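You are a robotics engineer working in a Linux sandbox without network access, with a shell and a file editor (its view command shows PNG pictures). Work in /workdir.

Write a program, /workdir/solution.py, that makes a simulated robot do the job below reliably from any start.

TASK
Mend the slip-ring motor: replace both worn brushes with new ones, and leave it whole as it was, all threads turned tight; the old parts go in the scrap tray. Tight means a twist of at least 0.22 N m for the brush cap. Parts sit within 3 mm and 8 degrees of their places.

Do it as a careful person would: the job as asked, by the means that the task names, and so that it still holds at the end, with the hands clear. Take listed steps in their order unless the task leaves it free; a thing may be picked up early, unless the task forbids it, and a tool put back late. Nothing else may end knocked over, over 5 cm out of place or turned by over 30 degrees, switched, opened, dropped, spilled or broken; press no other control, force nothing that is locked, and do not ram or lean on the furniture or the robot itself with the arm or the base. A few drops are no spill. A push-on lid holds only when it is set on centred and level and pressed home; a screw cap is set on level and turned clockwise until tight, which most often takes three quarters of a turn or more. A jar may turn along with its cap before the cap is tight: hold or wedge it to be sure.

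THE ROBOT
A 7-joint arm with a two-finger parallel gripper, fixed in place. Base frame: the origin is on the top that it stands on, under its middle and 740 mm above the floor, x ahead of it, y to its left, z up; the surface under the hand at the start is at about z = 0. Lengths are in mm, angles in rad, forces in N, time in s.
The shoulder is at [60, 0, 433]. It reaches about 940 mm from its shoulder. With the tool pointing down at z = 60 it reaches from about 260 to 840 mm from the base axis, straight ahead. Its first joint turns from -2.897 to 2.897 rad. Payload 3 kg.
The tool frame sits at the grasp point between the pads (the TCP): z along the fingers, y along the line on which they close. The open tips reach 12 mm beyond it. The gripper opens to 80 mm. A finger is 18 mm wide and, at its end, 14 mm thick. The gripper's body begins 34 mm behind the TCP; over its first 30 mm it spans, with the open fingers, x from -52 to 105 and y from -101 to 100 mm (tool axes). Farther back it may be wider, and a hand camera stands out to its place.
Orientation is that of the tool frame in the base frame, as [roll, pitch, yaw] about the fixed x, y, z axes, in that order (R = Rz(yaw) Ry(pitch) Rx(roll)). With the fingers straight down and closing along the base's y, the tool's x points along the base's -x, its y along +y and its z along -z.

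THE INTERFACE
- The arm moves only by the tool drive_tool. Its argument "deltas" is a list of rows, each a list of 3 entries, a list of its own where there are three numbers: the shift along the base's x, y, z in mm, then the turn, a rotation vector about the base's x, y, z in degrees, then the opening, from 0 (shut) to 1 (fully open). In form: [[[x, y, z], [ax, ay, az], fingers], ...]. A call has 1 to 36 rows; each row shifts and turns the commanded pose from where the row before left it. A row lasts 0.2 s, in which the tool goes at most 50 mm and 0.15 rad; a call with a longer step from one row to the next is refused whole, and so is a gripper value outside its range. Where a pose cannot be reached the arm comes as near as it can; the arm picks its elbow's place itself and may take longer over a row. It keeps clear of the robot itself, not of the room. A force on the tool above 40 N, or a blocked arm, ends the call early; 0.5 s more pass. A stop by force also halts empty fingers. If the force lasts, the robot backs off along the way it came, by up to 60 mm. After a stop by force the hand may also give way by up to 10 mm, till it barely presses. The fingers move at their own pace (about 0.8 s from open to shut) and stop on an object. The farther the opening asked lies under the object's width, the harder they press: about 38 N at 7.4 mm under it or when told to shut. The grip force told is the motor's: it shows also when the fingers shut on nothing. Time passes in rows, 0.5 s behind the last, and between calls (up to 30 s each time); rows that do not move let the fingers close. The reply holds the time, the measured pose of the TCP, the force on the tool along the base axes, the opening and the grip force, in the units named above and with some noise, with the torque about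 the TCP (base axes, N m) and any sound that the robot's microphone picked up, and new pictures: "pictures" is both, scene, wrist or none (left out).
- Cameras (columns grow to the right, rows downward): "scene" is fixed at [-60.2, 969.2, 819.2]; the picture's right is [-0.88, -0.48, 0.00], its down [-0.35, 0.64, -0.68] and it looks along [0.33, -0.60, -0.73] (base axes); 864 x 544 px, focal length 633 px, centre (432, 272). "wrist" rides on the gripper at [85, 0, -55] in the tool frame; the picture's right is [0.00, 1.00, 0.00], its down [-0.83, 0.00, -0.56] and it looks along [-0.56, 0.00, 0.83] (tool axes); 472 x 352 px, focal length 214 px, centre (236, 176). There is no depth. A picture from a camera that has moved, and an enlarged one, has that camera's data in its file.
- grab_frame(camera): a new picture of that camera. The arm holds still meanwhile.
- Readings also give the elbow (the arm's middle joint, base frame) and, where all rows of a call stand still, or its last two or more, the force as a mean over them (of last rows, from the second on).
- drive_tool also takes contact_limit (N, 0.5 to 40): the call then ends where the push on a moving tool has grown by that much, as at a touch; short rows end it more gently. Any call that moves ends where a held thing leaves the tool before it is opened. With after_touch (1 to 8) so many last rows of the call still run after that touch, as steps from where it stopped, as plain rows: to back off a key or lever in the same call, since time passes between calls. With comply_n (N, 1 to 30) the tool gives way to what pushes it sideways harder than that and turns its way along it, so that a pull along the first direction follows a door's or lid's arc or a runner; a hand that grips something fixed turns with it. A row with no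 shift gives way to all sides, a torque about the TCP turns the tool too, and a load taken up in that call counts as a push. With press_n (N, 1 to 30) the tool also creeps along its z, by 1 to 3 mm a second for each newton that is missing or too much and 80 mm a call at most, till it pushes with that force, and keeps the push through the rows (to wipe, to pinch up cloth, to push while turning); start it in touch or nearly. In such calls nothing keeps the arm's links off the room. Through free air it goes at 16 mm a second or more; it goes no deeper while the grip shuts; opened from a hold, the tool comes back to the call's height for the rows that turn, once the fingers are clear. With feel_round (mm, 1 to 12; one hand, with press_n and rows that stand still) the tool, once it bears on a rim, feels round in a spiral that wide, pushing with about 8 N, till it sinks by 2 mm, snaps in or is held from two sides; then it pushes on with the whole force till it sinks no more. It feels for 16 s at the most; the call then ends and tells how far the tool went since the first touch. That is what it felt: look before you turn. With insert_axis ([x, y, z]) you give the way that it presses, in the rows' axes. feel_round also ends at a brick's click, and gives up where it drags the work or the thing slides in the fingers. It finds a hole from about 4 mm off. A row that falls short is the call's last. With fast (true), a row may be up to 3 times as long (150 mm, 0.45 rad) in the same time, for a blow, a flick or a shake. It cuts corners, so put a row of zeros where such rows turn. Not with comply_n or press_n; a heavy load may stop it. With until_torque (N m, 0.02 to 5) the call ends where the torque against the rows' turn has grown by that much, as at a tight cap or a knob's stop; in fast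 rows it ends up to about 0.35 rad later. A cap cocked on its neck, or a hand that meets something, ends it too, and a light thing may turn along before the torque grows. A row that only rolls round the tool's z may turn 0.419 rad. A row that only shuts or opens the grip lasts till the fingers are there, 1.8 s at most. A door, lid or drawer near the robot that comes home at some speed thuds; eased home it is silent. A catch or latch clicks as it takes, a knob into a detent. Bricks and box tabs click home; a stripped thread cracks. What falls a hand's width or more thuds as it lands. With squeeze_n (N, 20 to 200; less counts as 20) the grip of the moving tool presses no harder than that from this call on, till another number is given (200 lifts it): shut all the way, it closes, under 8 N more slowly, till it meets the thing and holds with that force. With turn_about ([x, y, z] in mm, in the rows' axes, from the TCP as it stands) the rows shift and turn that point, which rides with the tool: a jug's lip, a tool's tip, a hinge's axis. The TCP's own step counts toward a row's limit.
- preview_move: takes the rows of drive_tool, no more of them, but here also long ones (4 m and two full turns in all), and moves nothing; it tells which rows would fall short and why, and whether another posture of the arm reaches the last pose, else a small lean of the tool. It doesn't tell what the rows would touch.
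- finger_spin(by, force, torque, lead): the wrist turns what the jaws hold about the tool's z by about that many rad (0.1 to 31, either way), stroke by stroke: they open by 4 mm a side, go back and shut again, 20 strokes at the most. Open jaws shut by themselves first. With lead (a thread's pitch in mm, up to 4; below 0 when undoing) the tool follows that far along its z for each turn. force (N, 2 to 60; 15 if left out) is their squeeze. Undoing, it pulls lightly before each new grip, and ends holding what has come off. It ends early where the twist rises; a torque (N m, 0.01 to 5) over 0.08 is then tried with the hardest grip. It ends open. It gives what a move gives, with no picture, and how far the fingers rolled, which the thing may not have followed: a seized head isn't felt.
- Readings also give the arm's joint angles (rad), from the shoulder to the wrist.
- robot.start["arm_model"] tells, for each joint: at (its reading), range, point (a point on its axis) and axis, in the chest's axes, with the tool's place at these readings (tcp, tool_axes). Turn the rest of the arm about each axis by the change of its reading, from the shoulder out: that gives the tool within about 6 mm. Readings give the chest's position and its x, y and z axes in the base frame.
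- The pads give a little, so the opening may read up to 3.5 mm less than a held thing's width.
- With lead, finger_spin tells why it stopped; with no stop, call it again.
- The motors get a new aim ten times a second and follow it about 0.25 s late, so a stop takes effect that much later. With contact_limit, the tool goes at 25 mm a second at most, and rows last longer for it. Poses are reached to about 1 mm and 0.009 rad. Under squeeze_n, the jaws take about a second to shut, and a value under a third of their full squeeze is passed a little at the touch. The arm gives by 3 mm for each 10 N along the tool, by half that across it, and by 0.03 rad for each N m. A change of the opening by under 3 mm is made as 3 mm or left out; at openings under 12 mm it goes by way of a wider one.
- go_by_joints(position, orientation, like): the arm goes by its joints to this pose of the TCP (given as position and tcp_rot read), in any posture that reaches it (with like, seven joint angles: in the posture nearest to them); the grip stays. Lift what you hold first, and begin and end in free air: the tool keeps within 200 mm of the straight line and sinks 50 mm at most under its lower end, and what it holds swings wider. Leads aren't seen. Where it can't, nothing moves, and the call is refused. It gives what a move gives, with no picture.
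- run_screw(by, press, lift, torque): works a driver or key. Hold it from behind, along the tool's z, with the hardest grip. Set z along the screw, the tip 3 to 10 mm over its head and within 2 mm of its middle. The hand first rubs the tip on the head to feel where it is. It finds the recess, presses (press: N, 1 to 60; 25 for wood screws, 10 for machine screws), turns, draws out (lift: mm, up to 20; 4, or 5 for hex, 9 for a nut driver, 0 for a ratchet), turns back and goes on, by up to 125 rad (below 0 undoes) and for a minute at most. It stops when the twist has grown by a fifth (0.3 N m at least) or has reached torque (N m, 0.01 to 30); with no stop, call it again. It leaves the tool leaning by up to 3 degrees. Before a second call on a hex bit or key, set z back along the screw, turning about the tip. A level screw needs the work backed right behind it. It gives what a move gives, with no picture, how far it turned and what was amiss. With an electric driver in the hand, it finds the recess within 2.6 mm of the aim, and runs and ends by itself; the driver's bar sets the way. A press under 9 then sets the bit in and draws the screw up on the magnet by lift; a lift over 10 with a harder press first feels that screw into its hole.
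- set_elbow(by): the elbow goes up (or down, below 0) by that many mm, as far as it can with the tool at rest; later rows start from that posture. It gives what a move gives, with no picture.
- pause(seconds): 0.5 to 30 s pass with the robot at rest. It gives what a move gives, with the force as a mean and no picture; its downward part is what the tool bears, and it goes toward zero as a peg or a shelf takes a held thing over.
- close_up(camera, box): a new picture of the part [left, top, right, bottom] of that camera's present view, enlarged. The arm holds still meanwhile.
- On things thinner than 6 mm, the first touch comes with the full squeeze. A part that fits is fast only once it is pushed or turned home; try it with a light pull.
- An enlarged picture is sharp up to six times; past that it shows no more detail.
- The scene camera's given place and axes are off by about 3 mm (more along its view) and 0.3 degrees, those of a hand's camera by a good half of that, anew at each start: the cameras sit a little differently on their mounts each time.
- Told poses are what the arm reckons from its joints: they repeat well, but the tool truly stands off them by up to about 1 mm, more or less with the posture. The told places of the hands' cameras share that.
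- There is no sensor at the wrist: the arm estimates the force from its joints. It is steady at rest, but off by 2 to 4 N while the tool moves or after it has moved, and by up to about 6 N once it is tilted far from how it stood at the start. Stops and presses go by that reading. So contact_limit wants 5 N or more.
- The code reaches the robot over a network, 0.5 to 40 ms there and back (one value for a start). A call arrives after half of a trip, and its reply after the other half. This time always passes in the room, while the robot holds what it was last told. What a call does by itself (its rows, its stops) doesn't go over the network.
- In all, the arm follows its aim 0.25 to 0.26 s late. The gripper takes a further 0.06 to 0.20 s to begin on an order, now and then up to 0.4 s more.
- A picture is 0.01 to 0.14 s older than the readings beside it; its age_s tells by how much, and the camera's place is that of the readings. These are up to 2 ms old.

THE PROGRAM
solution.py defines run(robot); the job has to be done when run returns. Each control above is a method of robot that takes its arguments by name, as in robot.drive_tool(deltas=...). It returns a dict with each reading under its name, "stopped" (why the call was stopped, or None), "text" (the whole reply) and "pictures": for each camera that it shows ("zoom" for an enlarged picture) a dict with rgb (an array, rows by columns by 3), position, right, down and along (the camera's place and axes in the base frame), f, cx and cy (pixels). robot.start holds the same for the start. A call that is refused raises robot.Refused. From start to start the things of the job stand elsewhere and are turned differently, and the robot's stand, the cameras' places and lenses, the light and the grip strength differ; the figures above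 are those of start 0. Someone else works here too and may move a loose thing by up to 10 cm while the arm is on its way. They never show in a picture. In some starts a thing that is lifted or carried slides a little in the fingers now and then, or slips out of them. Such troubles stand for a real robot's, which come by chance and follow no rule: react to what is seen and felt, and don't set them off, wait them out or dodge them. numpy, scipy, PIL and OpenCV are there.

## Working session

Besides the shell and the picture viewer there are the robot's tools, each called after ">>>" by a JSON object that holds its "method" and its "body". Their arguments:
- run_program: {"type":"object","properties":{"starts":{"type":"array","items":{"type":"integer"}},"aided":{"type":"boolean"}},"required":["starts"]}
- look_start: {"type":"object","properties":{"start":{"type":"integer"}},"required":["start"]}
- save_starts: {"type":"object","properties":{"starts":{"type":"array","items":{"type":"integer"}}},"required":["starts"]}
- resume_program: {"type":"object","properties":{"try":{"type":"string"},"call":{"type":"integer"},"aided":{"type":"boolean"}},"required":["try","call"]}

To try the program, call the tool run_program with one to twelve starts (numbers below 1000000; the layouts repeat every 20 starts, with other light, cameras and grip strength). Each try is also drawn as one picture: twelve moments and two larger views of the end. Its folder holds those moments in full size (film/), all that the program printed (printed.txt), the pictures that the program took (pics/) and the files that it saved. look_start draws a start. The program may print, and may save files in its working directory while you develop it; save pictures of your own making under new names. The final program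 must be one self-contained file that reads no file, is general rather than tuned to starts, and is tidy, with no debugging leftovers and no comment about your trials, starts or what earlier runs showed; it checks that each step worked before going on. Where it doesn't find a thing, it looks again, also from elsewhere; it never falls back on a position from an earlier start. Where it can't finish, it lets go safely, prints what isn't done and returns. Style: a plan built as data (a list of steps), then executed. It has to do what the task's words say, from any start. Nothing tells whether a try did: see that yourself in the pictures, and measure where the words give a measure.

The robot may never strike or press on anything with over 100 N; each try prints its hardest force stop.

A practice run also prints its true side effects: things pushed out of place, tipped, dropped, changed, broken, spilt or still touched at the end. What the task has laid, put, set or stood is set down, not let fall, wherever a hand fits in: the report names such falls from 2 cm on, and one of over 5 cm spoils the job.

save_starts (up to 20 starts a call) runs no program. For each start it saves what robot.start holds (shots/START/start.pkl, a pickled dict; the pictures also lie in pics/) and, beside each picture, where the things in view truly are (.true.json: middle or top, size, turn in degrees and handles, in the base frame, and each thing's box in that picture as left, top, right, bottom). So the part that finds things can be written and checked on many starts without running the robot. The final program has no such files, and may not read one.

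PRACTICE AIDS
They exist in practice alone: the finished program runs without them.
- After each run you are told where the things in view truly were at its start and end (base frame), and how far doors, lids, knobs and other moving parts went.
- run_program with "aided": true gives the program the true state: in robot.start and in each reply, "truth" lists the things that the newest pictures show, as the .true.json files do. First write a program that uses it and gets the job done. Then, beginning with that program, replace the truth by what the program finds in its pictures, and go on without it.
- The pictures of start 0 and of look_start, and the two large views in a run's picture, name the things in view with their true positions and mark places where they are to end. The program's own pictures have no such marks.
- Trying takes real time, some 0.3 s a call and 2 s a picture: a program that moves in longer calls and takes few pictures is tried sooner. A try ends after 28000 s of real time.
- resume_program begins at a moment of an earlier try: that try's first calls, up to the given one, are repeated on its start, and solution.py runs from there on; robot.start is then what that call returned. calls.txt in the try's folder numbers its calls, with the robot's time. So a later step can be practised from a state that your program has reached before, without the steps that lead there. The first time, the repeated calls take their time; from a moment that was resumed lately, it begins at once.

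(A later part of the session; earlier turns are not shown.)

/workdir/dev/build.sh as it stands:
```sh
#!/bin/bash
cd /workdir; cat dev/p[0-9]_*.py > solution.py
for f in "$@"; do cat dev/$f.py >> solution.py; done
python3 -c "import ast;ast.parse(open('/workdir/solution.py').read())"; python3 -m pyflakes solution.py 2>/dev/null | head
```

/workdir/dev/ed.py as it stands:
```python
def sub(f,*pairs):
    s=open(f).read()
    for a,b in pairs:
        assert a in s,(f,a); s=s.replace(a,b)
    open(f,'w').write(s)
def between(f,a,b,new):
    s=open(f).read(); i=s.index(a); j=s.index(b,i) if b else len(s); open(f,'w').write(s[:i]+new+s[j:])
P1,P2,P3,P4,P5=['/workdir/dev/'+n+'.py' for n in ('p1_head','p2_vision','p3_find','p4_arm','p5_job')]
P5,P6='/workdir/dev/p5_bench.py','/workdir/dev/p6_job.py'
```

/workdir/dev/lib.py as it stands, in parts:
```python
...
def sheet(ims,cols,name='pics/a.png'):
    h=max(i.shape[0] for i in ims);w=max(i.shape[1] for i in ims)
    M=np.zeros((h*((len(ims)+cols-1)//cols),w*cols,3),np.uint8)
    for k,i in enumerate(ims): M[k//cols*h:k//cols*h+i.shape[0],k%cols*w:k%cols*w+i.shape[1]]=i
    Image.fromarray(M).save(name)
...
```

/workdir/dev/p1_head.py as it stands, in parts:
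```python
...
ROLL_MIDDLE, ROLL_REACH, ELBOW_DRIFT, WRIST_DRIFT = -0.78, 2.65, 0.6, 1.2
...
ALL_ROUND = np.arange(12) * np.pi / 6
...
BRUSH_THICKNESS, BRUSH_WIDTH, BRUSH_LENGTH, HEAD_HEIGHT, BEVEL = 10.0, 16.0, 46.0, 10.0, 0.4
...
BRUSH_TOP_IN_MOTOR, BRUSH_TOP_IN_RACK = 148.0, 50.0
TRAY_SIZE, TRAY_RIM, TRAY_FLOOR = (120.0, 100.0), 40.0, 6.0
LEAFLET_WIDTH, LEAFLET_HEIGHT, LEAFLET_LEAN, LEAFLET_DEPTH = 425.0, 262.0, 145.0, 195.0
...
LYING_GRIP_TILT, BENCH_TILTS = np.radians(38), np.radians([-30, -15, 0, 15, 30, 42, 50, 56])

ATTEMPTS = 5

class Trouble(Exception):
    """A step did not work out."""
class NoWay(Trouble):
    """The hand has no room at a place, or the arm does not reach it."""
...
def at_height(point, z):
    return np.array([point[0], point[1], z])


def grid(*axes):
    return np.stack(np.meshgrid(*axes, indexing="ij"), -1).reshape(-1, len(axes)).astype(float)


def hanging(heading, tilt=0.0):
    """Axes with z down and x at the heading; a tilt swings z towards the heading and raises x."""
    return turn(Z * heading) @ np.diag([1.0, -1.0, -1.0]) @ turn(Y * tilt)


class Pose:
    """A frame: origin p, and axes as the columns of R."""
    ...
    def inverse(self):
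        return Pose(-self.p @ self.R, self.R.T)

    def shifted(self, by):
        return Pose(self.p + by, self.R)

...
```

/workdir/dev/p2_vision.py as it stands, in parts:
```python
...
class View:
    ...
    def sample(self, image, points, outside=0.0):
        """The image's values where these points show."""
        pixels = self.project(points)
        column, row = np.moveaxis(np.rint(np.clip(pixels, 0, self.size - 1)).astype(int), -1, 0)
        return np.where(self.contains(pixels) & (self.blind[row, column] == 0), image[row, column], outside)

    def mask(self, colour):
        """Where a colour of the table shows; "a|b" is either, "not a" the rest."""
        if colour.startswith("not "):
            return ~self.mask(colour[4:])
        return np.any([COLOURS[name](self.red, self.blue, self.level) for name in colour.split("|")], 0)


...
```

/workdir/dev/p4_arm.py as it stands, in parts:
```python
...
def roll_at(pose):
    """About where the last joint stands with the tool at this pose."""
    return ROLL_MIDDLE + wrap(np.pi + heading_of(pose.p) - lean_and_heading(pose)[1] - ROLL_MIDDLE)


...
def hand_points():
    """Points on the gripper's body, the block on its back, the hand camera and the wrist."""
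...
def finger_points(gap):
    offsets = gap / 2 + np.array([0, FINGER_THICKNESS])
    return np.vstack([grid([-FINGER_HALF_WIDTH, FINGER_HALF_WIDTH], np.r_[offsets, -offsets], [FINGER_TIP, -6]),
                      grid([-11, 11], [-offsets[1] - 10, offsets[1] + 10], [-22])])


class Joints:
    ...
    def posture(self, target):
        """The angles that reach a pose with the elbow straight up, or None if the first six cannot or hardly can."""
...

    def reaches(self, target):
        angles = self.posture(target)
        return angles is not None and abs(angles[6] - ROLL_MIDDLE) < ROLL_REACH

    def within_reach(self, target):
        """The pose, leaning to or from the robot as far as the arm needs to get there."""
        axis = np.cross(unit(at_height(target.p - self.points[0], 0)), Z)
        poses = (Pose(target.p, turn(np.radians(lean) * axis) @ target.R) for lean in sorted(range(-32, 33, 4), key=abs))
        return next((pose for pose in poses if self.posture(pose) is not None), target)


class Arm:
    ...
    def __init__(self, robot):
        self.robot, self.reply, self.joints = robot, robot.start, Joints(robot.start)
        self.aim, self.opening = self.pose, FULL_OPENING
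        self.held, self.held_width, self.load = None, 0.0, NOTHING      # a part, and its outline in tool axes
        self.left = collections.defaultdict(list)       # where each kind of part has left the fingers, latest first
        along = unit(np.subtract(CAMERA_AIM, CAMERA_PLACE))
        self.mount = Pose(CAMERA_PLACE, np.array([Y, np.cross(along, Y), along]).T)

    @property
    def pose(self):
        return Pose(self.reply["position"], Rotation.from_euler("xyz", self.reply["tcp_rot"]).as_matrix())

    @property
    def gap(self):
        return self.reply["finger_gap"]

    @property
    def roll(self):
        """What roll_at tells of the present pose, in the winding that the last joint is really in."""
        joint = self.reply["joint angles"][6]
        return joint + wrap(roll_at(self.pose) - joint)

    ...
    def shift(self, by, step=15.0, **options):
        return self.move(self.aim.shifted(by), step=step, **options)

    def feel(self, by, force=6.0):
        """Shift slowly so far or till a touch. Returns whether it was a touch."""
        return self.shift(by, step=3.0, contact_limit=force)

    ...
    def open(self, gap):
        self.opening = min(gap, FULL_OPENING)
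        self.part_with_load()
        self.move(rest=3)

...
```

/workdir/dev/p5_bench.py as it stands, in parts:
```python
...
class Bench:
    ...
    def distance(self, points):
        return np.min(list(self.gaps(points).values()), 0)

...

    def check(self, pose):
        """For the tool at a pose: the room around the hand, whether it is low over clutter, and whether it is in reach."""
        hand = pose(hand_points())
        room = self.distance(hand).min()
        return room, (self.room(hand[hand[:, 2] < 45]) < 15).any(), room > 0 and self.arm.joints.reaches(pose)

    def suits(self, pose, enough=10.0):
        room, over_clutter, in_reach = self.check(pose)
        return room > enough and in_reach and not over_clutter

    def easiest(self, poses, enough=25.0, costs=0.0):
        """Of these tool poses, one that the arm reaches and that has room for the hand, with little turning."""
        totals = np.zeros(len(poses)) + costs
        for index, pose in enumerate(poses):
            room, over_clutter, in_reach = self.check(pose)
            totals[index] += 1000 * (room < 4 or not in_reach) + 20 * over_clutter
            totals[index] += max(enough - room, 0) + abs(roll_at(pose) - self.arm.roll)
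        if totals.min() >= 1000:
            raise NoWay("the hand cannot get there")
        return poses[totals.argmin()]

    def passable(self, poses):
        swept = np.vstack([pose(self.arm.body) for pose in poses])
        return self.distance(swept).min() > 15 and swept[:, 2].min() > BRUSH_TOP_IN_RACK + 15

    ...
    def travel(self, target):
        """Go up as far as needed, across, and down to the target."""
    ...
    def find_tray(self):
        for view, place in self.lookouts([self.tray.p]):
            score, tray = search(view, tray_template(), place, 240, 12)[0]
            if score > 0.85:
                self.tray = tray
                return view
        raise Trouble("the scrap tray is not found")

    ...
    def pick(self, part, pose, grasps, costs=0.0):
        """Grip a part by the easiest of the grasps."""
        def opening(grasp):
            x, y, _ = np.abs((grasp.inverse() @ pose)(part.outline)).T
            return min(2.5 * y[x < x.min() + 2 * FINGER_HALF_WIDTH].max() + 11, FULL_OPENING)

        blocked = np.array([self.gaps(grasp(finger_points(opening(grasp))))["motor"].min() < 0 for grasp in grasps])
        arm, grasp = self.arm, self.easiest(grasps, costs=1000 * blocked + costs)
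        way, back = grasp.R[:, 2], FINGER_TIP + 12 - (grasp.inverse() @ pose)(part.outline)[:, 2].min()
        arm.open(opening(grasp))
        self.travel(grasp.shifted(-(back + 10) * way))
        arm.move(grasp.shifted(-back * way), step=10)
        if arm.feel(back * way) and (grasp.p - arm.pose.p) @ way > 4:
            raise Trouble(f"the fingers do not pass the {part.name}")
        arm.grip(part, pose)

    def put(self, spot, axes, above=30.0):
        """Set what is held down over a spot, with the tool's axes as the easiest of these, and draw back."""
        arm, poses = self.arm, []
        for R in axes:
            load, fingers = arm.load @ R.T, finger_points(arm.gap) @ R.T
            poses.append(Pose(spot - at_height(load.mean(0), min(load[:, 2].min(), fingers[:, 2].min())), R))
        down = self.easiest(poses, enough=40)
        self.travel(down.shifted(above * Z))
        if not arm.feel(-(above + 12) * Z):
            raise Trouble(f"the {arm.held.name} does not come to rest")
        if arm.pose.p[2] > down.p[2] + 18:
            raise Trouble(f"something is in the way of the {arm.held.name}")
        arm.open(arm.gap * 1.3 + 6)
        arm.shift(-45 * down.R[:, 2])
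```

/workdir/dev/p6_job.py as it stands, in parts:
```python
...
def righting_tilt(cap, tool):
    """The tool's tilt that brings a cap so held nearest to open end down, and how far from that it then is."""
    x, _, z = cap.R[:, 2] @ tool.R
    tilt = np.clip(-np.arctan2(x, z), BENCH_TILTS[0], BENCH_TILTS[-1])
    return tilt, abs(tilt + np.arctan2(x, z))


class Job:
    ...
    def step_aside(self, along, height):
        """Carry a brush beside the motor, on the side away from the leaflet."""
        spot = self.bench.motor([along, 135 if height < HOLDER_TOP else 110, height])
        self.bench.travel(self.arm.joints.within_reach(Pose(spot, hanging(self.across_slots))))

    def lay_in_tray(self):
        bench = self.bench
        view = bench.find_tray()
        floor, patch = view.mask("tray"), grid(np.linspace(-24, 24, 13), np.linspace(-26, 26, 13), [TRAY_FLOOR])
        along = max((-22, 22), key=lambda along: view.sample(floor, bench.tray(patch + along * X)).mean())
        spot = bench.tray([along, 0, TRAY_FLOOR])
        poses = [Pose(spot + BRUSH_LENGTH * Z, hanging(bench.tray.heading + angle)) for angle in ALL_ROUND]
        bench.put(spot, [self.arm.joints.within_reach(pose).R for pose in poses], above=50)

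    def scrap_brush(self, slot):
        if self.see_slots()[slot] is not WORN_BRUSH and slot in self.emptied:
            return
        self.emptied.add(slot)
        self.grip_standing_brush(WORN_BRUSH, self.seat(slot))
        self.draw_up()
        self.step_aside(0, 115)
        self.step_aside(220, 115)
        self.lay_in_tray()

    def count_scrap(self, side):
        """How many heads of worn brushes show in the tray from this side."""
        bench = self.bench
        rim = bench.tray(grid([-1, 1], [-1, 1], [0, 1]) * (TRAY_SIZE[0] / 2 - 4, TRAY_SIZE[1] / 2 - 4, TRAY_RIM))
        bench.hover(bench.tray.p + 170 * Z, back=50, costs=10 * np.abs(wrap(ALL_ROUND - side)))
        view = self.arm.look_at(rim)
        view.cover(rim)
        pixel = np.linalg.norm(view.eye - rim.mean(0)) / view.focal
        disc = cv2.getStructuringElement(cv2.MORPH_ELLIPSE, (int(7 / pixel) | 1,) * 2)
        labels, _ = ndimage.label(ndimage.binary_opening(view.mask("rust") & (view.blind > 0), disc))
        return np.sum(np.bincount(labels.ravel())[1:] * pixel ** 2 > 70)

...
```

```bash
cd /workdir; cat dev/wrap.py dev/chaos.py dev/ed.py dev/lg.sh dev/lib.py; ls runs | tail -30
```

```text
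# ================================================================ development wrapper
import pickle as _pk, traceback as _tb, sys as _sys, time as _time
np.set_printoptions(precision=2, suppress=True, linewidth=200)
_log = open('log.txt', 'w'); _S = dict(n=0, arm=None, brief=[])
def L(*a): print(*a, file=_log, flush=True)
def _where():
    f = _sys._getframe(2); names = []
    while f:
        if f.f_code.co_name[0] not in '_<' and f.f_code.co_name not in ('run', 'move', 'call'): names.append(f.f_code.co_name)
        if f.f_code.co_name == 'run': break
        f = f.f_back
    return '/'.join(names[::-1])
_call = Arm.call
def _dcall(self, control, **kw):
    _S['arm'] = self; before = self.aim; _S['calls'] = _S.get('calls', 0) + 1
    try: st = _call(self, control, **kw)
    except Exception as e:
        L('REFUSED', control, e); raise
    r = self.reply
    if control in ('grab_frame', 'close_up'):
        L(f"#{_S['calls']} {r['clock']:6.1f} {_where()} {control} {kw} -> v{_S['n']+1}"); return st
    err = ''
    if control == 'drive_tool':
        aim = before.p + np.sum([d[0] for d in kw['deltas']], 0); err = f"n{len(kw['deltas'])} e{self.pose.p - aim}"
    l, h = lean_and_heading(self.pose)
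    snd = [x for x in r['text'].split('\n') if 'sound' in x or 'heard' in x]
    L(f"#{_S['calls']} {r['clock']:6.1f} {_where()} p{self.pose.p} h{np.degrees(h):.1f} l{np.degrees(l[:2])} {err} F{r['contact_force']} M{r['moment'][2]} g{r['finger_gap']}/{r['grip_force']} q{np.array(r['joint angles'])[[2,4,5,6]]}", (r['fingers rolled'], r['strokes']) if control == 'finger_spin' else '', st[:90], *snd)

    return st
Arm.call = _dcall
_view = Arm.view
def _dview(self, picture, camera):
    v = _view(self, picture, camera)
    if _sys._getframe(1).f_code.co_name == 'look_at' and picture is self.robot.start['pictures']['wrist']: return v
    _S['n'] += 1; v.n = _S['n']
    ok, png = cv2.imencode('.png', picture['rgb'])
    _pk.dump(dict(png=png, pic={k: x for k, x in picture.items() if k != 'rgb'}, blind=v.blind.astype(bool) if 0 else cv2.imencode(".png", v.blind)[1], eye=v.eye, axes=v.axes, tool=(self.pose.p, self.pose.R), gap=self.gap, truth=self.reply.get('truth'), where=_where(), camera=camera), open(f"v{v.n}.pkl", 'wb'))
    return v
Arm.view = _dview
def _truth(p):
    t = [(np.linalg.norm(np.array(x.get('centre', x.get('top')))[:2] - p[:2]), i, x) for i, x in enumerate(_S['arm'].reply.get('truth') or [])] if _S['arm'] else []
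    if not t: return ''
    x = min(t)[2]; return f"| {x['name']} {x.get('centre', x.get('top'))} yaw {x.get('yaw')} tilt {x.get('tilt')}"
_fit = fit_edges
def fit_edges(views, shape, pose, moves):
    if _sys._getframe(1).f_code.co_name == 'fit': return _fit(views, shape, pose, moves)
    t0 = _time.process_time(); F, q = _fit(views, shape, pose, moves); T = _S['arm'].pose if _S['arm'] else F; G = T.inverse() @ F
    _pk.dump(dict(guess=(pose.p, pose.R), fit=(F.p, F.R), moves=np.array(moves), q=q), open(f"f{views[0].n}_{shape.__qualname__.split('.')[0]}.pkl", 'wb'))
    L(f"   FIT {shape.__qualname__.split('.')[0]} v{views[0].n} q{q:.2f} p{F.p} h{np.degrees(F.heading):.1f} moved{F.p - pose.p} {np.degrees(Rotation.from_matrix(F.R @ pose.R.T).as_rotvec())}", f"in tool {G.p} {np.degrees(Rotation.from_matrix(G.R).as_rotvec())}" if np.linalg.norm(G.p) < 25 else '', _truth(F.p), f"{_time.process_time()-t0:.1f}s")
    return F, q
_search = search
def search(view, template, *a, **k):
    t0 = _time.process_time(); out = _search(view, template, *a, **k)
    for s, F in out: L(f"   SEARCH {template[0][0]} v{view.n} s{s:.2f} p{F.p[:2]} h{np.degrees(F.heading):.1f}", _truth(F.p), f"{_time.process_time()-t0:.1f}s")
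    return out
_match = match
def match(views, template, middles):
    t0 = _time.process_time(); s, F = _match(views, template, middles); c = F((16.5 if template[0][0] == 'black' else 23) * Z)
    _pk.dump(dict(views=[v.n for v in views], colour=template[0][0], middles=middles, fit=(F.p, F.R), s=s), open(f"m{views[-1].n}.pkl", 'wb'))
    L(f"   MATCH {template[0][0]} v{[v.n for v in views]} s{s:.2f} centre{c} axis{F.R[:, 2]}", _truth(c), f"{_time.process_time()-t0:.1f}s")
    return s, F
_place = Part.place
def _dplace(self, views, rough):
    F, q = _place(self, views, rough); c = F((16.5 if self is CAP else 23) * Z)
    L(f"   PLACE {self.name} q{q:.2f} centre{c} axis{F.R[:, 2]}", _truth(c)); return F, q
Part.place = _dplace
_count = Job.count_scrap
def _dcount(self, side):
    n = _count(self, side); L('   COUNT', n, f"v{_S['n']}"); _pk.dump((self.bench.tray.p, self.bench.tray.R), open(f"t{_S['n']}.pkl", 'wb')); return n
Job.count_scrap = _dcount
_init = Trouble.__init__
def _dinit(self, *a):
    _init(self, *a); L('TROUBLE', _where(), a); 'slipped' in a[0] or _S['brief'].append(f"{_S['arm'].reply['clock'] if _S['arm'] else 0:.0f}s #{_S.get('calls')} {_where()}: {a[0][:70]}")
Trouble.__init__ = _dinit
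_run = run
def run(robot):
    try: _run(robot)
    except Exception: L(_tb.format_exc()); print(_tb.format_exc()[-600:])
    print(*_S['brief'], sep='\n')


# ================================================================ forced drops (practice only)
CHAOS = dict(rate={'cap': 1 / 70., 'new brush': 1 / 70., 'worn brush': 1 / 120.}, most=2, n=0, rng=None, salt=0)
_ccall = Arm.call
def _chaos(self, control, **kw):
    C = CHAOS
    if C['rng'] is None: C['rng'] = np.random.default_rng(int(self.robot.start['pictures']['scene']['rgb'].sum()) + C['salt'])
    if control == 'drive_tool' and self.held and C['n'] < C['most'] and 'feel_round' not in kw:
        rows = kw['deltas']
        for k, row in enumerate(rows):
            if np.abs(row[0]).max() > 0.5 and C['rng'].random() < C['rate'][self.held.name] * (0.3 if 'contact_limit' in kw else 1):
                C['n'] += 1
                rows = rows[:k] + [[a, b, min(1, (self.gap + 10) / 80)] for a, b, _ in (rows[k:] + [[[0, 0, 0], [0, 0, 0], 0]] * 3)[:3]]
                name = self.held.name
                _ccall(self, control, **dict(kw, deltas=rows[:36]))
                L('CHAOS', name, self.pose.p); _S['brief'].append(f"CHAOS #{_S['calls']} {name} {_where()[-50:]} {self.pose.p.round()}")
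                return 'the held thing has left the tool'
    return _ccall(self, control, **kw)
Arm.call = _chaos
def sub(f,*pairs):
    s=open(f).read()
    for a,b in pairs:
        assert a in s,(f,a); s=s.replace(a,b)
    open(f,'w').write(s)
def between(f,a,b,new):
    s=open(f).read(); i=s.index(a); j=s.index(b,i) if b else len(s); open(f,'w').write(s[:i]+new+s[j:])
P1,P2,P3,P4,P5=['/workdir/dev/'+n+'.py' for n in ('p1_head','p2_vision','p3_find','p4_arm','p5_job')]
P5,P6='/workdir/dev/p5_bench.py','/workdir/dev/p6_job.py'
#!/bin/bash
# lg.sh run [pattern] [after]
f=$(ls -d /workdir/runs/$1* | head -1)/log.txt
if [ -z "$2" ]; then sed 's/  */ /g' $f | grep "FIT\|TROUBLE\|SEARCH\|MATCH\|CHAOS\|PLACE\|COUNT" | cut -c1-230
else grep -v "look grab\|close_up" $f | sed 's/  */ /g' | grep -A${3:-0} -E "$2" | cut -c1-${4:-200}; fi
import glob,json,pickle,os
from PIL import Image
for _f in sorted(glob.glob('/workdir/dev/p[0-9]_*.py')): exec(compile(open(_f).read(),_f,'exec'))
np.set_printoptions(precision=2,suppress=True,linewidth=170)
def ld(f):
    d=pickle.load(open(f,'rb')); return d
def tool_of(pic):
    A=np.array([pic['right'],pic['down'],pic['along']]); T=np.array([[0,1,0],[-0.8276,0,-0.5614],[-0.5614,0,0.8276]])
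    R=A.T@T; R=Rotation.from_matrix(R).as_matrix(); return Pose(np.array(pic['position'])-R@[85,0,-55],R)
def overlay(view,shape,pose,sc=1,im=None,col=(255,0,255)):
    if im is None: im=cv2.resize(np.clip(view.rgb,0,255).astype(np.uint8),None,fx=sc,fy=sc,interpolation=cv2.INTER_CUBIC)
    e=shape(pose.inverse()(view.eye))
    for p in (view.project(pose(e[:,:3]))+.5)*sc-.5:
        if np.abs(p).max()<5000: cv2.circle(im,(int(round(p[0]*8)),int(round(p[1]*8))),8,col,-1,cv2.LINE_AA,3)
    return im
def sheet(ims,cols,name='pics/a.png'):
    h=max(i.shape[0] for i in ims);w=max(i.shape[1] for i in ims)
    M=np.zeros((h*((len(ims)+cols-1)//cols),w*cols,3),np.uint8)
    for k,i in enumerate(ims): M[k//cols*h:k//cols*h+i.shape[0],k%cols*w:k%cols*w+i.shape[1]]=i
    Image.fromarray(M).save(name)
def start(s):
    d=pickle.load(open(f'/workdir/shots/{s}/start.pkl','rb'))
    d['things']=sum((json.load(open(f'/workdir/shots/{s}/pics/000_{c}.true.json'))['things'] for c in ('scene','wrist')),[])
    return d
def told(pos,rot): return Pose(pos,Rotation.from_euler('xyz',rot).as_matrix())
_a=np.arctan2(85,125); MOUNT=Pose([85,0,-55],np.array([[0,1,0],[-np.cos(_a),0,-np.sin(_a)],[-np.sin(_a),0,np.cos(_a)]]).T)
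def rect(view,pose,half,res,gridmm=None):
    n=int(2*half/res); g=(np.arange(n)-n/2+.5)*res
    P=pose(np.stack(np.broadcast_arrays(g[:,None],g[None,:],0*g[None,:]),-1))
    im=cv2.remap(np.clip(view.rgb,0,255).astype(np.uint8),view.project(P).astype(np.float32),None,cv2.INTER_CUBIC)
    if gridmm:
        for k in np.arange(-(half//gridmm)*gridmm,half,gridmm):
            for j in np.arange(-(half//gridmm)*gridmm,half,gridmm):
                cv2.circle(im,(int(round(k/res+n/2-.5)),int(round(j/res+n/2-.5))),1,(255,0,0) if k==0 or j==0 else (255,255,255),-1)
    return im
def residuals(view,shape,pose,reach=5):
    e=shape(pose.inverse()(view.eye)); P=pose(e[:,:3]); T=e[:,3:]@pose.R.T; ok=view.contains(view.project(P),4); e,P,T=e[ok],P[ok],T[ok]
    px=view.project(P); n=unit(view.project(P+.1*T)-px)[:,::-1]*[1,-1]; pr=contrast(view,px,n,reach)
    k=pr[:,1:-1].argmax(1)+1; r=np.arange(len(k)); b,m,a=pr[r,k-1],pr[r,k],pr[r,k+1]; off=(k+np.clip(.5*(b-a)/(b-2*m+a-1e-9),-1,1))/2-reach
    groups={}
    for i in r:
        ax=np.abs(e[i,3:]).argmax()
        if abs(e[i,3+ax])<.9999 or abs(np.hypot(*e[i,:2])-22)<.01: continue
        groups.setdefault(tuple('*' if j==ax else round(float(e[i,j]),2) for j in range(3)),[]).append(i)
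    for g,idx in groups.items():
        sl=[np.mean(((view.project(P[idx]+.01*pose.R[:,j])-px[idx])*n[idx]).sum(1))*100 for j in range(3)]
        o=np.median(off[idx]); print('  ',g,len(idx),f'str {np.median(m[idx]):.2f} px {o:5.2f} mm:',' '.join(f'{"xyz"[j]}{o/sl[j]:+.2f}' for j in range(3) if abs(sl[j])>1.5))
def rundir(r): return sorted(glob.glob(f'/workdir/runs/{r}*'))[0] if not os.path.isdir(str(r)) else r
def lv(r,n):
    d=ld(f'{rundir(r)}/v{n}.pkl'); pic=dict(d['pic'],rgb=cv2.imdecode(d['png'],1)); v=View(pic,Pose(d['eye'],d['axes'].T))
    if 'blind' in d: v.blind=cv2.imdecode(d['blind'],0)
    v.tool=Pose(*d['tool']); v.truth=d['truth'] or []; v.gap=d['gap']; v.where=d['where']; v.n=n; v.camera=d['camera']; return v
def lf(r,n,name):
    d=ld(f'{rundir(r)}/f{n}_{name}.pkl'); return Pose(*d['guess']),Pose(*d['fit']),d['moves'],d['q']
def img(v,sc=1): return cv2.resize(np.clip(v.rgb,0,255).astype(np.uint8),None,fx=sc,fy=sc,interpolation=cv2.INTER_CUBIC)
def dots(v,pts,im,sc,col=(255,0,255)):
    for p in (v.project(pts)+.5)*sc-.5:
        if np.abs(p).max()<5000: cv2.circle(im,(int(round(p[0]*8)),int(round(p[1]*8))),12,col,-1,cv2.LINE_AA,3)
    return im
def maskim(v,sc=1):
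    im=np.zeros(v.rgb.shape,np.uint8)+60
    for c,k in dict(bench=(0,110,0),motor=(60,120,255),tray=(255,0,0),white=(255,255,255),black=(255,0,255),rust=(160,80,0),brass=(255,255,0)).items(): im[v.mask(c)]=k
    im[v.blind>0]//=3
    return cv2.resize(im,None,fx=sc,fy=sc,interpolation=cv2.INTER_NEAREST)
def tr(v,name): return [t for t in v.truth if t['name']==name]
025_start33
025_start36
025_start38
025_start39
026_start36
027_start40
027_start41
027_start43
027_start45
027_start47
027_start49
027_start52
027_start53
027_start56
027_start58
028_start0
029_start1
030_start2
031_start60
031_start61
031_start62
031_start64
031_start66
031_start68
031_start69
031_start72
031_start73
031_start76
031_start78
031_start79
```

```bash
cd /workdir; cp dev/p*.py dev/bak/; cat > /tmp/e.py <<'EOF'
exec(open('/workdir/dev/ed.py').read())
sub(P1,("ATTEMPTS = 5","ATTEMPTS = 8"),
 ("TRAY_SIZE, TRAY_RIM, TRAY_FLOOR = (120.0, 100.0), 40.0, 6.0","TRAY_SIZE, TRAY_RIM, TRAY_FLOOR, TRAY_WALL = (120.0, 100.0), 40.0, 6.0, 4.0"))
sub(P6,("BENCH_TILTS[0], BENCH_TILTS[-1])","BENCH_TILTS[0], BENCH_TILTS[-2])"))
between(P5,"    def put(self, spot, axes, above=30.0):",None,'''    def resting(self, spot, axes):
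        """The tool's pose with these axes and what it holds set down over a spot."""
        load, fingers = self.arm.load @ axes.T, finger_points(self.arm.gap) @ axes.T
        return Pose(spot - at_height(load.mean(0), min(load[:, 2].min(), fingers[:, 2].min())), axes)

    def put(self, spot, axes):
        self.set_down([self.resting(spot, each) for each in axes])

    def set_down(self, poses, above=30.0):
        """Lower what is held till it rests, with the tool at the easiest of these poses; let go and draw back."""
        arm, down = self.arm, self.easiest(poses, enough=40)
        self.travel(down.shifted(above * Z))
        if not arm.feel(-(above + 12) * Z):
            raise Trouble(f"the {arm.held.name} does not come to rest")
        if arm.pose.p[2] > down.p[2] + 18:
            raise Trouble(f"something is in the way of the {arm.held.name}")
        arm.open(arm.releasing_gap)
        arm.shift(-45 * down.R[:, 2])
''')
sub(P4,('''    @property
    def roll(self):''','''    @property
    def releasing_gap(self):
        return 1.3 * self.gap + 6

    @property
    def roll(self):'''),
('''    def reaches(self, target):
        angles = self.posture(target)
        return angles is not None and abs(angles[6] - ROLL_MIDDLE) < ROLL_REACH
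''','''    def strain(self, target):
        """How far the wrist is twisted beyond its ease at a pose; infinite where the arm does not reach it."""
        angles = self.posture(target)
        if angles is None or abs(angles[6] - ROLL_MIDDLE) > ROLL_REACH:
            return np.inf
        return max(abs(angles[4]) - WRIST_DRIFT, 0)
'''))
between(P5,"    def check(self, pose):","    def passable(",'''    def check(self, pose):
        """For the tool at a pose: the room around the hand, whether it is low over clutter, and the arm's strain."""
        hand = pose(hand_points())
        room = self.distance(hand).min()
        return room, (self.room(hand[hand[:, 2] < 45]) < 15).any(), self.arm.joints.strain(pose) if room > 1 else np.inf

    def suits(self, pose, enough=10.0):
        room, over_clutter, strain = self.check(pose)
        return room > enough and strain < np.inf and not over_clutter

    def easiest(self, poses, enough=25.0, costs=0.0):
        """Of these tool poses, one that the arm reaches and that has room for the hand, with little turning."""
        totals = np.zeros(len(poses)) + costs
        for index, pose in enumerate(poses):
            room, over_clutter, strain = self.check(pose)
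            totals[index] += max(enough - room, 0) + 100 * (room < 4) + 20 * over_clutter
            totals[index] += 20 * strain + abs(roll_at(pose) - self.arm.roll)
        if totals.min() == np.inf:
            raise NoWay("the hand cannot get there")
        return poses[totals.argmin()]

''')
sub(P5,("costs=1000 * blocked + costs)","costs=np.where(blocked, np.inf, costs))"))
between(P6,"    def lay_in_tray(self):","    def scrap_brush(",'''    def lay_in_tray(self):
        """Set what is held down in the emptier half of the tray, with the fingers clear of its walls."""
        arm, bench = self.arm, self.bench
        view = bench.find_tray()
        floor, patch = view.mask("tray"), grid(np.linspace(-24, 24, 13), np.linspace(-26, 26, 13), [TRAY_FLOOR])
        along = max((-22, 22), key=lambda along: view.sample(floor, bench.tray(patch + along * X)).mean())
        spot, inside, poses = bench.tray([along, 0, TRAY_FLOOR]), np.array(TRAY_SIZE) / 2 - TRAY_WALL - 4, []
        for heading in bench.tray.heading + ALL_ROUND:
            pose = bench.resting(spot, arm.joints.within_reach(Pose(spot + BRUSH_LENGTH * Z, hanging(heading))).R)
            points = (bench.tray.inverse() @ pose)(np.vstack([finger_points(arm.releasing_gap), arm.load]))
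            low = points[points[:, 2] < TRAY_RIM + 8, :2]
            excess = np.maximum(low.max(0) - inside, 0) + np.minimum(low.min(0) + inside, 0)
            poses.append(pose.shifted(-bench.tray.R[:, :2] @ excess))
        bench.set_down(poses, above=50)

''')
sub(P6,("(TRAY_SIZE[0] / 2 - 4, TRAY_SIZE[1] / 2 - 4, TRAY_RIM))","np.r_[np.array(TRAY_SIZE) / 2 - TRAY_WALL, TRAY_RIM])"),
 ("self.step_aside(0, 115)\n        self.step_aside(220, 115)","self.step_aside(-50, 115)\n        self.step_aside(220, 115)"))
EOF
python3 /tmp/e.py; grep -n "reaches(" dev/p*.py; dev/build.sh; cat dev/t13.py | head -40
```

```text
exec(open('/workdir/dev/lib.py').read())
import types,sys
class FA:
    def __init__(s,d): s.joints=Joints(d); s.roll=-0.78; s.gap=80; s.load=NOTHING; s.pose=None
def setup(sn):
    d=start(sn); cap=[x for x in d['things'] if x['name']=='brush cap'][0]
    b=Bench(FA(d)); b.motor=on_bench(cap['centre'],np.radians(cap['yaw']+180)); b.bare_around=np.full((181,181),200.)
    lf=[x for x in d['things'] if x['name']=='leaflet']
    if lf: h=np.radians(lf[0]['yaw']); b.leaflet=on_bench(lf[0]['centre'],h); b.leaflet=b.leaflet@Pose([0,-97,0])
    j=Job.__new__(Job); j.bench=b; j.arm=b.arm
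    return j,b
class Got(Exception): pass
def feas(j,fn,*a):
    def pick(part,pose,grasps,costs=None):
        gap=min(np.abs((grasps[0].inverse()@pose)(part.outline)[:,1]).max()*2.5+11,80)
        ok=[g for g in grasps if j.bench.distance(g(hand_points())).min()>4]
        ok=[g for g in ok if j.bench.distance(g(finger_points(min(np.abs((g.inverse()@pose)(part.outline)[:,1]).max()*2.5+11,80)))).min()>0]
        raise Got(any(j.arm.joints.reaches(g) for g in ok))
    j.bench.pick=pick
    try: fn(*a)
    except Got as e: return e.args[0]
if __name__=='__main__':
  for sn in (0,5,16):
    j,b=setup(sn); print('start',sn,'cap | brush (feasible of 4 headings)')
    for v in (125,110,95,85,75,65,55,45):
        row='';row2=''
        for u in range(-100,260,20):
            p=b.motor([u,v,33]); cap=Pose(p,hanging(0))
            g=b.gaps(cap(CAP.outline)); row+=' ' if g['motor'].min()<0 else '.' if feas(j,j.grip_fallen_cap,cap) else 'X'
            n=t=0
            for h in np.radians([0,45,90,135,180,225,270,315]):
                R=hanging(h+b.motor.heading,np.pi/2); br=Pose(at_height(p,5)-23*R[:,2],R)
                if b.gaps(br(BRUSH_OUTLINE))['motor'].min()<0: continue
                t+=1; n+=feas(j,j.grip_fallen_brush,WORN_BRUSH,br)
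            row2+=' ' if not t else '.' if n==t else str(t-n)
        print(f'{v:4d} {row} | {row2}')
```

>>> {"method": "run_program", "body": {"starts": [100,101,102,103,104,105,106,107,108,109,110,111]}}

```text
start 100: the program ran to its end; ended at 396 s after 150 calls; force stops 0; side effects: none; picture: runs/032_start100/film.png
truly, at the start (base frame, mm): new brush middle [320.0, 232.0, 27.0], turned -90.0 degrees; new brush middle [320.0, 188.0, 27.0], turned -90.0 degrees; brush cap middle [310.0, 380.0, 135.0], turned -90.0 degrees; scrap tray top [280.0, 710.0, 6.0], turned -90.0 degrees; leaflet middle [502.0, 448.0, 133.0], turned -91.0 degrees
truly, at the end (base frame, mm): worn brush middle [280.0, 690.0, 29.0], turned 60.0 degrees; worn brush middle [280.0, 732.0, 29.0], turned -90.0 degrees; scrap tray top [280.0, 710.0, 6.0], turned -90.0 degrees; scrap tray middle [280.0, 710.0, 20.0], turned -90.0 degrees; leaflet middle [502.0, 448.0, 133.0], turned -91.0 degrees
Done.

start 101: the program ran to its end; ended at 388 s after 147 calls; force stops 0; side effects: none; picture: runs/032_start101/film.png
truly, at the start (base frame, mm): new brush middle [370.0, 282.0, 27.0], turned -90.0 degrees; new brush middle [370.0, 238.0, 27.0], turned -90.0 degrees; brush cap middle [360.0, 430.0, 135.0], turned -90.0 degrees; scrap tray top [330.0, 760.0, 6.0], turned -90.0 degrees
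truly, at the end (base frame, mm): worn brush middle [331.0, 738.0, 29.0], turned 60.0 degrees; worn brush middle [321.0, 768.0, 11.0], turned 53.0 degrees; scrap tray top [330.0, 761.0, 6.0], turned -90.0 degrees; scrap tray middle [330.0, 761.0, 20.0], turned -90.0 degrees
Done.

start 102: the program ran to its end; ended at 391 s after 148 calls; force stops 0; side effects: none; picture: runs/032_start102/film.png
truly, at the start (base frame, mm): new brush middle [370.0, 232.0, 27.0], turned -90.0 degrees; new brush middle [370.0, 188.0, 27.0], turned -90.0 degrees; brush cap middle [360.0, 380.0, 135.0], turned -90.0 degrees; scrap tray top [330.0, 710.0, 6.0], turned -90.0 degrees
truly, at the end (base frame, mm): worn brush middle [331.0, 690.0, 29.0], turned 61.0 degrees; worn brush middle [330.0, 732.0, 29.0], turned -119.0 degrees; scrap tray top [330.0, 710.0, 6.0], turned -90.0 degrees; scrap tray middle [330.0, 710.0, 20.0], turned -90.0 degrees; leaflet middle [610.0, 528.0, 133.0], turned -97.0 degrees
Done.

start 103: the program ran to its end; ended at 382 s after 145 calls; force stops 0; side effects: none; picture: runs/032_start103/film.png
truly, at the start (base frame, mm): new brush middle [370.0, 182.0, 27.0], turned -90.0 degrees; new brush middle [370.0, 138.0, 27.0], turned -90.0 degrees; brush cap middle [360.0, 330.0, 135.0], turned -90.0 degrees; scrap tray top [330.0, 660.0, 6.0], turned -90.0 degrees; leaflet middle [596.0, 318.0, 133.0], turned -85.0 degrees
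truly, at the end (base frame, mm): brush cap middle [360.0, 330.0, 135.0], turned 79.0 degrees; worn brush middle [332.0, 639.0, 29.0], turned 59.0 degrees; worn brush middle [331.0, 681.0, 29.0], turned -90.0 degrees; scrap tray top [330.0, 660.0, 6.0], turned -90.0 degrees; scrap tray middle [330.0, 660.0, 20.0], turned -90.0 degrees
Done.

start 104: the program ran to its end; ended at 402 s after 147 calls; force stops 0; side effects: none; picture: runs/032_start104/film.png
truly, at the start (base frame, mm): new brush middle [270.0, 282.0, 27.0], turned -90.0 degrees; new brush middle [270.0, 238.0, 27.0], turned -90.0 degrees; brush cap middle [260.0, 430.0, 135.0], turned -90.0 degrees; scrap tray top [230.0, 760.0, 6.0], turned -90.0 degrees
truly, at the end (base frame, mm): brush cap middle [260.0, 430.0, 135.0], turned -37.0 degrees; worn brush middle [230.0, 742.0, 29.0], turned 60.0 degrees; worn brush middle [228.0, 785.0, 29.0], turned 90.0 degrees; scrap tray top [230.0, 760.0, 6.0], turned -90.0 degrees; scrap tray middle [230.0, 760.0, 20.0], turned -90.0 degrees; leaflet middle [453.0, 565.0, 133.0], turned -95.0 degrees
Done.

start 105: the program ran to its end; ended at 378 s after 144 calls; force stops 0; side effects: none; picture: runs/032_start105/film.png
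truly, at the start (base frame, mm): new brush middle [370.0, 132.0, 27.0], turned -90.0 degrees; new brush middle [370.0, 88.0, 27.0], turned -90.0 degrees; brush cap middle [360.0, 280.0, 135.0], turned -90.0 degrees; scrap tray top [330.0, 610.0, 6.0], turned -90.0 degrees; leaflet middle [614.0, 256.0, 133.0], turned -84.0 degrees
truly, at the end (base frame, mm): worn brush middle [331.0, 589.0, 29.0], turned 60.0 degrees; worn brush middle [331.0, 631.0, 29.0], turned -90.0 degrees; scrap tray top [330.0, 610.0, 6.0], turned -90.0 degrees; scrap tray middle [330.0, 610.0, 20.0], turned -90.0 degrees
Done.

start 106: the program ran to its end; ended at 382 s after 149 calls; force stops 0; side effects: none; picture: runs/032_start106/film.png
truly, at the start (base frame, mm): new brush middle [370.0, 132.0, 27.0], turned -90.0 degrees; new brush middle [370.0, 88.0, 27.0], turned -90.0 degrees; brush cap middle [360.0, 280.0, 135.0], turned -90.0 degrees; scrap tray top [330.0, 610.0, 6.0], turned -90.0 degrees
truly, at the end (base frame, mm): brush cap middle [360.0, 280.0, 135.0], turned 82.0 degrees; worn brush middle [331.0, 589.0, 29.0], turned 60.0 degrees; worn brush middle [331.0, 631.0, 29.0], turned -90.0 degrees; scrap tray top [330.0, 610.0, 6.0], turned -90.0 degrees; scrap tray middle [330.0, 610.0, 20.0], turned -90.0 degrees
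Done.

start 107: the program ran to its end; ended at 454 s after 188 calls; force stops 0; side effects: none; picture: runs/032_start107/film.png
truly, at the start (base frame, mm): new brush middle [270.0, 282.0, 27.0], turned -90.0 degrees; new brush middle [270.0, 238.0, 27.0], turned -90.0 degrees; brush cap middle [260.0, 430.0, 135.0], turned -90.0 degrees; scrap tray top [230.0, 760.0, 6.0], turned -90.0 degrees; leaflet middle [528.0, 444.0, 133.0], turned -84.0 degrees
truly, at the end (base frame, mm): brush cap middle [260.0, 430.0, 135.0], turned 88.0 degrees; worn brush middle [228.0, 742.0, 29.0], turned 61.0 degrees; worn brush middle [230.0, 785.0, 29.0], turned -120.0 degrees; scrap tray top [230.0, 760.0, 6.0], turned -90.0 degrees; scrap tray middle [230.0, 760.0, 20.0], turned -90.0 degrees
Trouble with 'screw the cap on': the part slipped out of the fingers
Done.

start 108: the program ran to its end; ended at 471 s after 196 calls; force stops 0; side effects: none; picture: runs/032_start108/film.png
truly, at the start (base frame, mm): new brush middle [320.0, 282.0, 27.0], turned -90.0 degrees; new brush middle [320.0, 238.0, 27.0], turned -90.0 degrees; brush cap middle [310.0, 430.0, 135.0], turned -90.0 degrees; scrap tray top [280.0, 760.0, 6.0], turned -90.0 degrees
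truly, at the end (base frame, mm): brush cap middle [310.0, 430.0, 135.0], turned -41.0 degrees; worn brush middle [280.0, 739.0, 29.0], turned 60.0 degrees; worn brush middle [269.0, 761.0, 11.0], turned 52.0 degrees; scrap tray top [280.0, 761.0, 6.0], turned -90.0 degrees; scrap tray middle [280.0, 761.0, 20.0], turned -90.0 degrees; leaflet middle [538.0, 540.0, 133.0], turned -110.0 degrees
Trouble with 'screw the cap on': the fingers do not pass the cap
Done.

start 109: the program ran to its end; ended at 400 s after 146 calls; force stops 0; side effects: none; picture: runs/032_start109/film.png
truly, at the start (base frame, mm): new brush middle [426.0, -98.0, 27.0], turned -135.0 degrees; new brush middle [395.0, -129.0, 27.0], turned -135.0 degrees; brush cap middle [523.0, 14.0, 135.0], turned -135.0 degrees; scrap tray top [735.0, 269.0, 6.0], turned -135.0 degrees
truly, at the end (base frame, mm): brush cap middle [523.0, 14.0, 135.0], turned -120.0 degrees; worn brush middle [720.0, 254.0, 29.0], turned 15.0 degrees; worn brush middle [750.0, 283.0, 29.0], turned -135.0 degrees; scrap tray top [736.0, 269.0, 6.0], turned -135.0 degrees; scrap tray middle [736.0, 269.0, 20.0], turned -135.0 degrees
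Done.

start 110: the program ran to its end; ended at 390 s after 148 calls; force stops 0; side effects: none; picture: runs/032_start110/film.png
truly, at the start (base frame, mm): new brush middle [320.0, 232.0, 27.0], turned -90.0 degrees; new brush middle [320.0, 188.0, 27.0], turned -90.0 degrees; brush cap middle [310.0, 380.0, 135.0], turned -90.0 degrees; scrap tray top [280.0, 710.0, 6.0], turned -90.0 degrees; leaflet middle [560.0, 434.0, 133.0], turned -86.0 degrees
truly, at the end (base frame, mm): brush cap middle [310.0, 380.0, 135.0], turned -40.0 degrees; worn brush middle [281.0, 688.0, 29.0], turned 60.0 degrees; worn brush middle [281.0, 731.0, 29.0], turned -90.0 degrees; scrap tray top [280.0, 710.0, 6.0], turned -90.0 degrees; scrap tray middle [280.0, 710.0, 20.0], turned -90.0 degrees; leaflet middle [560.0, 434.0, 133.0], turned -86.0 degrees
Done.

start 111: the program ran to its end; ended at 441 s after 182 calls; force stops 0; side effects: none; picture: runs/032_start111/film.png
truly, at the start (base frame, mm): new brush middle [370.0, 132.0, 27.0], turned -90.0 degrees; new brush middle [370.0, 88.0, 27.0], turned -90.0 degrees; brush cap middle [360.0, 280.0, 135.0], turned -90.0 degrees; scrap tray top [330.0, 610.0, 6.0], turned -90.0 degrees; leaflet middle [579.0, 372.0, 133.0], turned -96.0 degrees
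truly, at the end (base frame, mm): brush cap middle [360.0, 280.0, 135.0], turned 78.0 degrees; worn brush middle [331.0, 589.0, 29.0], turned 60.0 degrees; worn brush middle [330.0, 632.0, 29.0], turned -89.0 degrees; scrap tray top [330.0, 610.0, 6.0], turned -90.0 degrees; scrap tray middle [330.0, 610.0, 20.0], turned -90.0 degrees; leaflet middle [579.0, 372.0, 133.0], turned -96.0 degrees
Trouble with 'screw the cap on': the part slipped out of the fingers
Done.
```

```bash
cd /workdir; cp solution.py dev/bak/solution_032.py; ls runs/032_start108 runs/032_start108/pics | head -80; cat runs/032_start108/printed.txt; sed -n 125,175p runs/032_start108/calls.txt | cut -c1-200
```

```text
runs/032_start108:
calls.txt
film
film.png
pics
printed.txt
solution.py

runs/032_start108/pics:
000_scene.json
000_scene.png
000_wrist.json
000_wrist.png
001_zoom.json
001_zoom.png
002_zoom.json
002_zoom.png
003_scene.json
003_scene.png
005_wrist.json
005_wrist.png
008_zoom.json
008_zoom.png
026_zoom.json
026_zoom.png
029_zoom.json
029_zoom.png
041_wrist.json
041_wrist.png
049_zoom.json
049_zoom.png
061_wrist.json
061_wrist.png
070_zoom.json
070_zoom.png
072_wrist.json
072_wrist.png
074_zoom.json
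074_zoom.png
077_zoom.json
077_zoom.png
079_zoom.json
079_zoom.png
090_zoom.json
090_zoom.png
095_zoom.json
095_zoom.png
103_zoom.json
103_zoom.png
110_zoom.json
110_zoom.png
112_wrist.json
112_wrist.png
114_zoom.json
114_zoom.png
116_zoom.json
116_zoom.png
119_zoom.json
119_zoom.png
129_zoom.json
129_zoom.png
131_zoom.json
131_zoom.png
138_zoom.json
138_zoom.png
145_zoom.json
145_zoom.png
155_zoom.json
155_zoom.png
157_wrist.json
157_wrist.png
159_zoom.json
159_zoom.png
162_zoom.json
162_zoom.png
164_zoom.json
164_zoom.png
177_zoom.json
177_zoom.png
179_zoom.json
Trouble with 'screw the cap on': the fingers do not pass the cap
Done.
125 286.3 s drive_tool
126 287.2 s drive_tool
127 289.2 s drive_tool
128 290.3 s drive_tool
129 292.2 s drive_tool
130 294.9 s drive_tool
131 296.5 s drive_tool
132 296.5 s close_up
133 298.7 s drive_tool
134 298.7 s grab_frame
135 300.7 s drive_tool
136 300.7 s close_up
137 305.9 s drive_tool
138 305.9 s close_up
139 313.2 s drive_tool
140 313.3 s close_up
141 314.5 s drive_tool
142 318.7 s drive_tool
143 319.6 s drive_tool
144 322.7 s drive_tool
145 324.2 s drive_tool
146 326.9 s drive_tool
147 329.1 s drive_tool
148 332.2 s drive_tool
149 333.7 s drive_tool
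150 334.8 s drive_tool
151 336.4 s drive_tool
152 336.4 s close_up
153 339.2 s drive_tool
154 339.2 s close_up
155 340.5 s drive_tool
156 340.6 s close_up
157 341.9 s drive_tool
158 341.9 s close_up
159 343.7 s drive_tool
160 345.2 s drive_tool
161 348.3 s drive_tool
162 349.4 s drive_tool
163 350.9 s drive_tool
164 350.9 s close_up
165 352.1 s drive_tool
166 353.8 s drive_tool
167 356.9 s drive_tool
168 358.0 s drive_tool
169 361.1 s drive_tool
170 361.2 s close_up
171 363.1 s drive_tool
172 365.1 s drive_tool
173 365.9 s drive_tool
174 368.9 s drive_tool
175 370.9 s drive_tool
```

View /workdir/runs/032_start108/film.png

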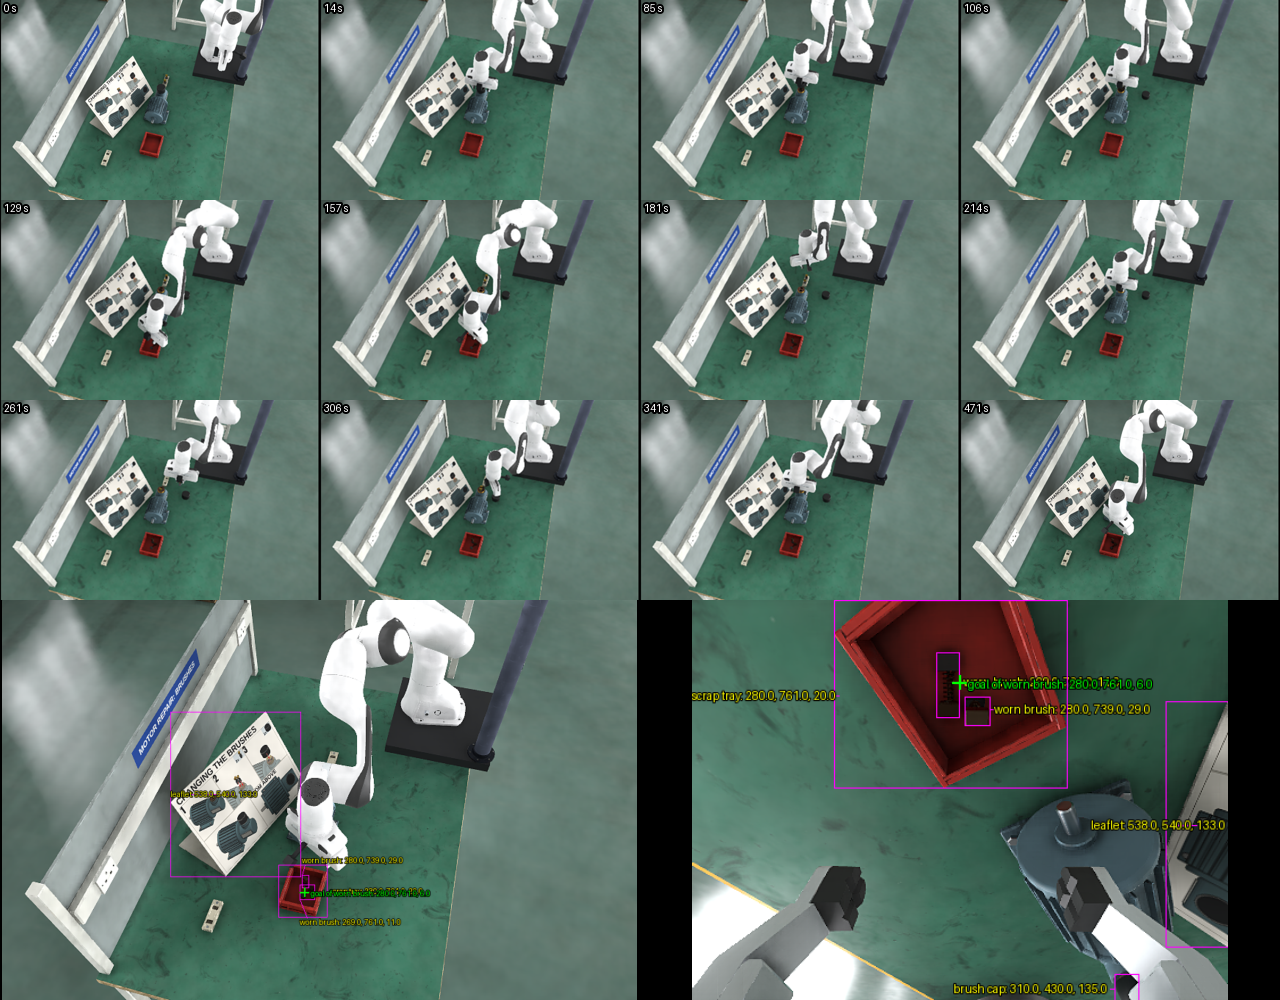

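```bash
cd /workdir; ls runs/032_start108/pics | grep png | tail -22 | tr '\n' ' '; python3 - <<'EOF'
exec(open('/workdir/dev/lib.py').read())
import json
fs=sorted(glob.glob('runs/032_start108/pics/*.png'))
sel=[f for f in fs if 135<=int(os.path.basename(f)[:3])<=200]
ims=[]
for f in sel:
    im=np.array(Image.open(f).convert('RGB')); im=cv2.resize(im,(320,240)); cv2.putText(im,os.path.basename(f),(5,15),0,.5,(255,255,0)); ims.append(im)
sheet(ims,4)
EOF
```

```text
116_zoom.png 119_zoom.png 129_zoom.png 131_zoom.png 138_zoom.png 145_zoom.png 155_zoom.png 157_wrist.png 159_zoom.png 162_zoom.png 164_zoom.png 177_zoom.png 179_zoom.png 182_zoom.png 184_zoom.png 190_zoom.png 197_zoom.png 216_zoom.png 218_wrist.png 220_zoom.png 222_zoom.png 224_zoom.png 
```

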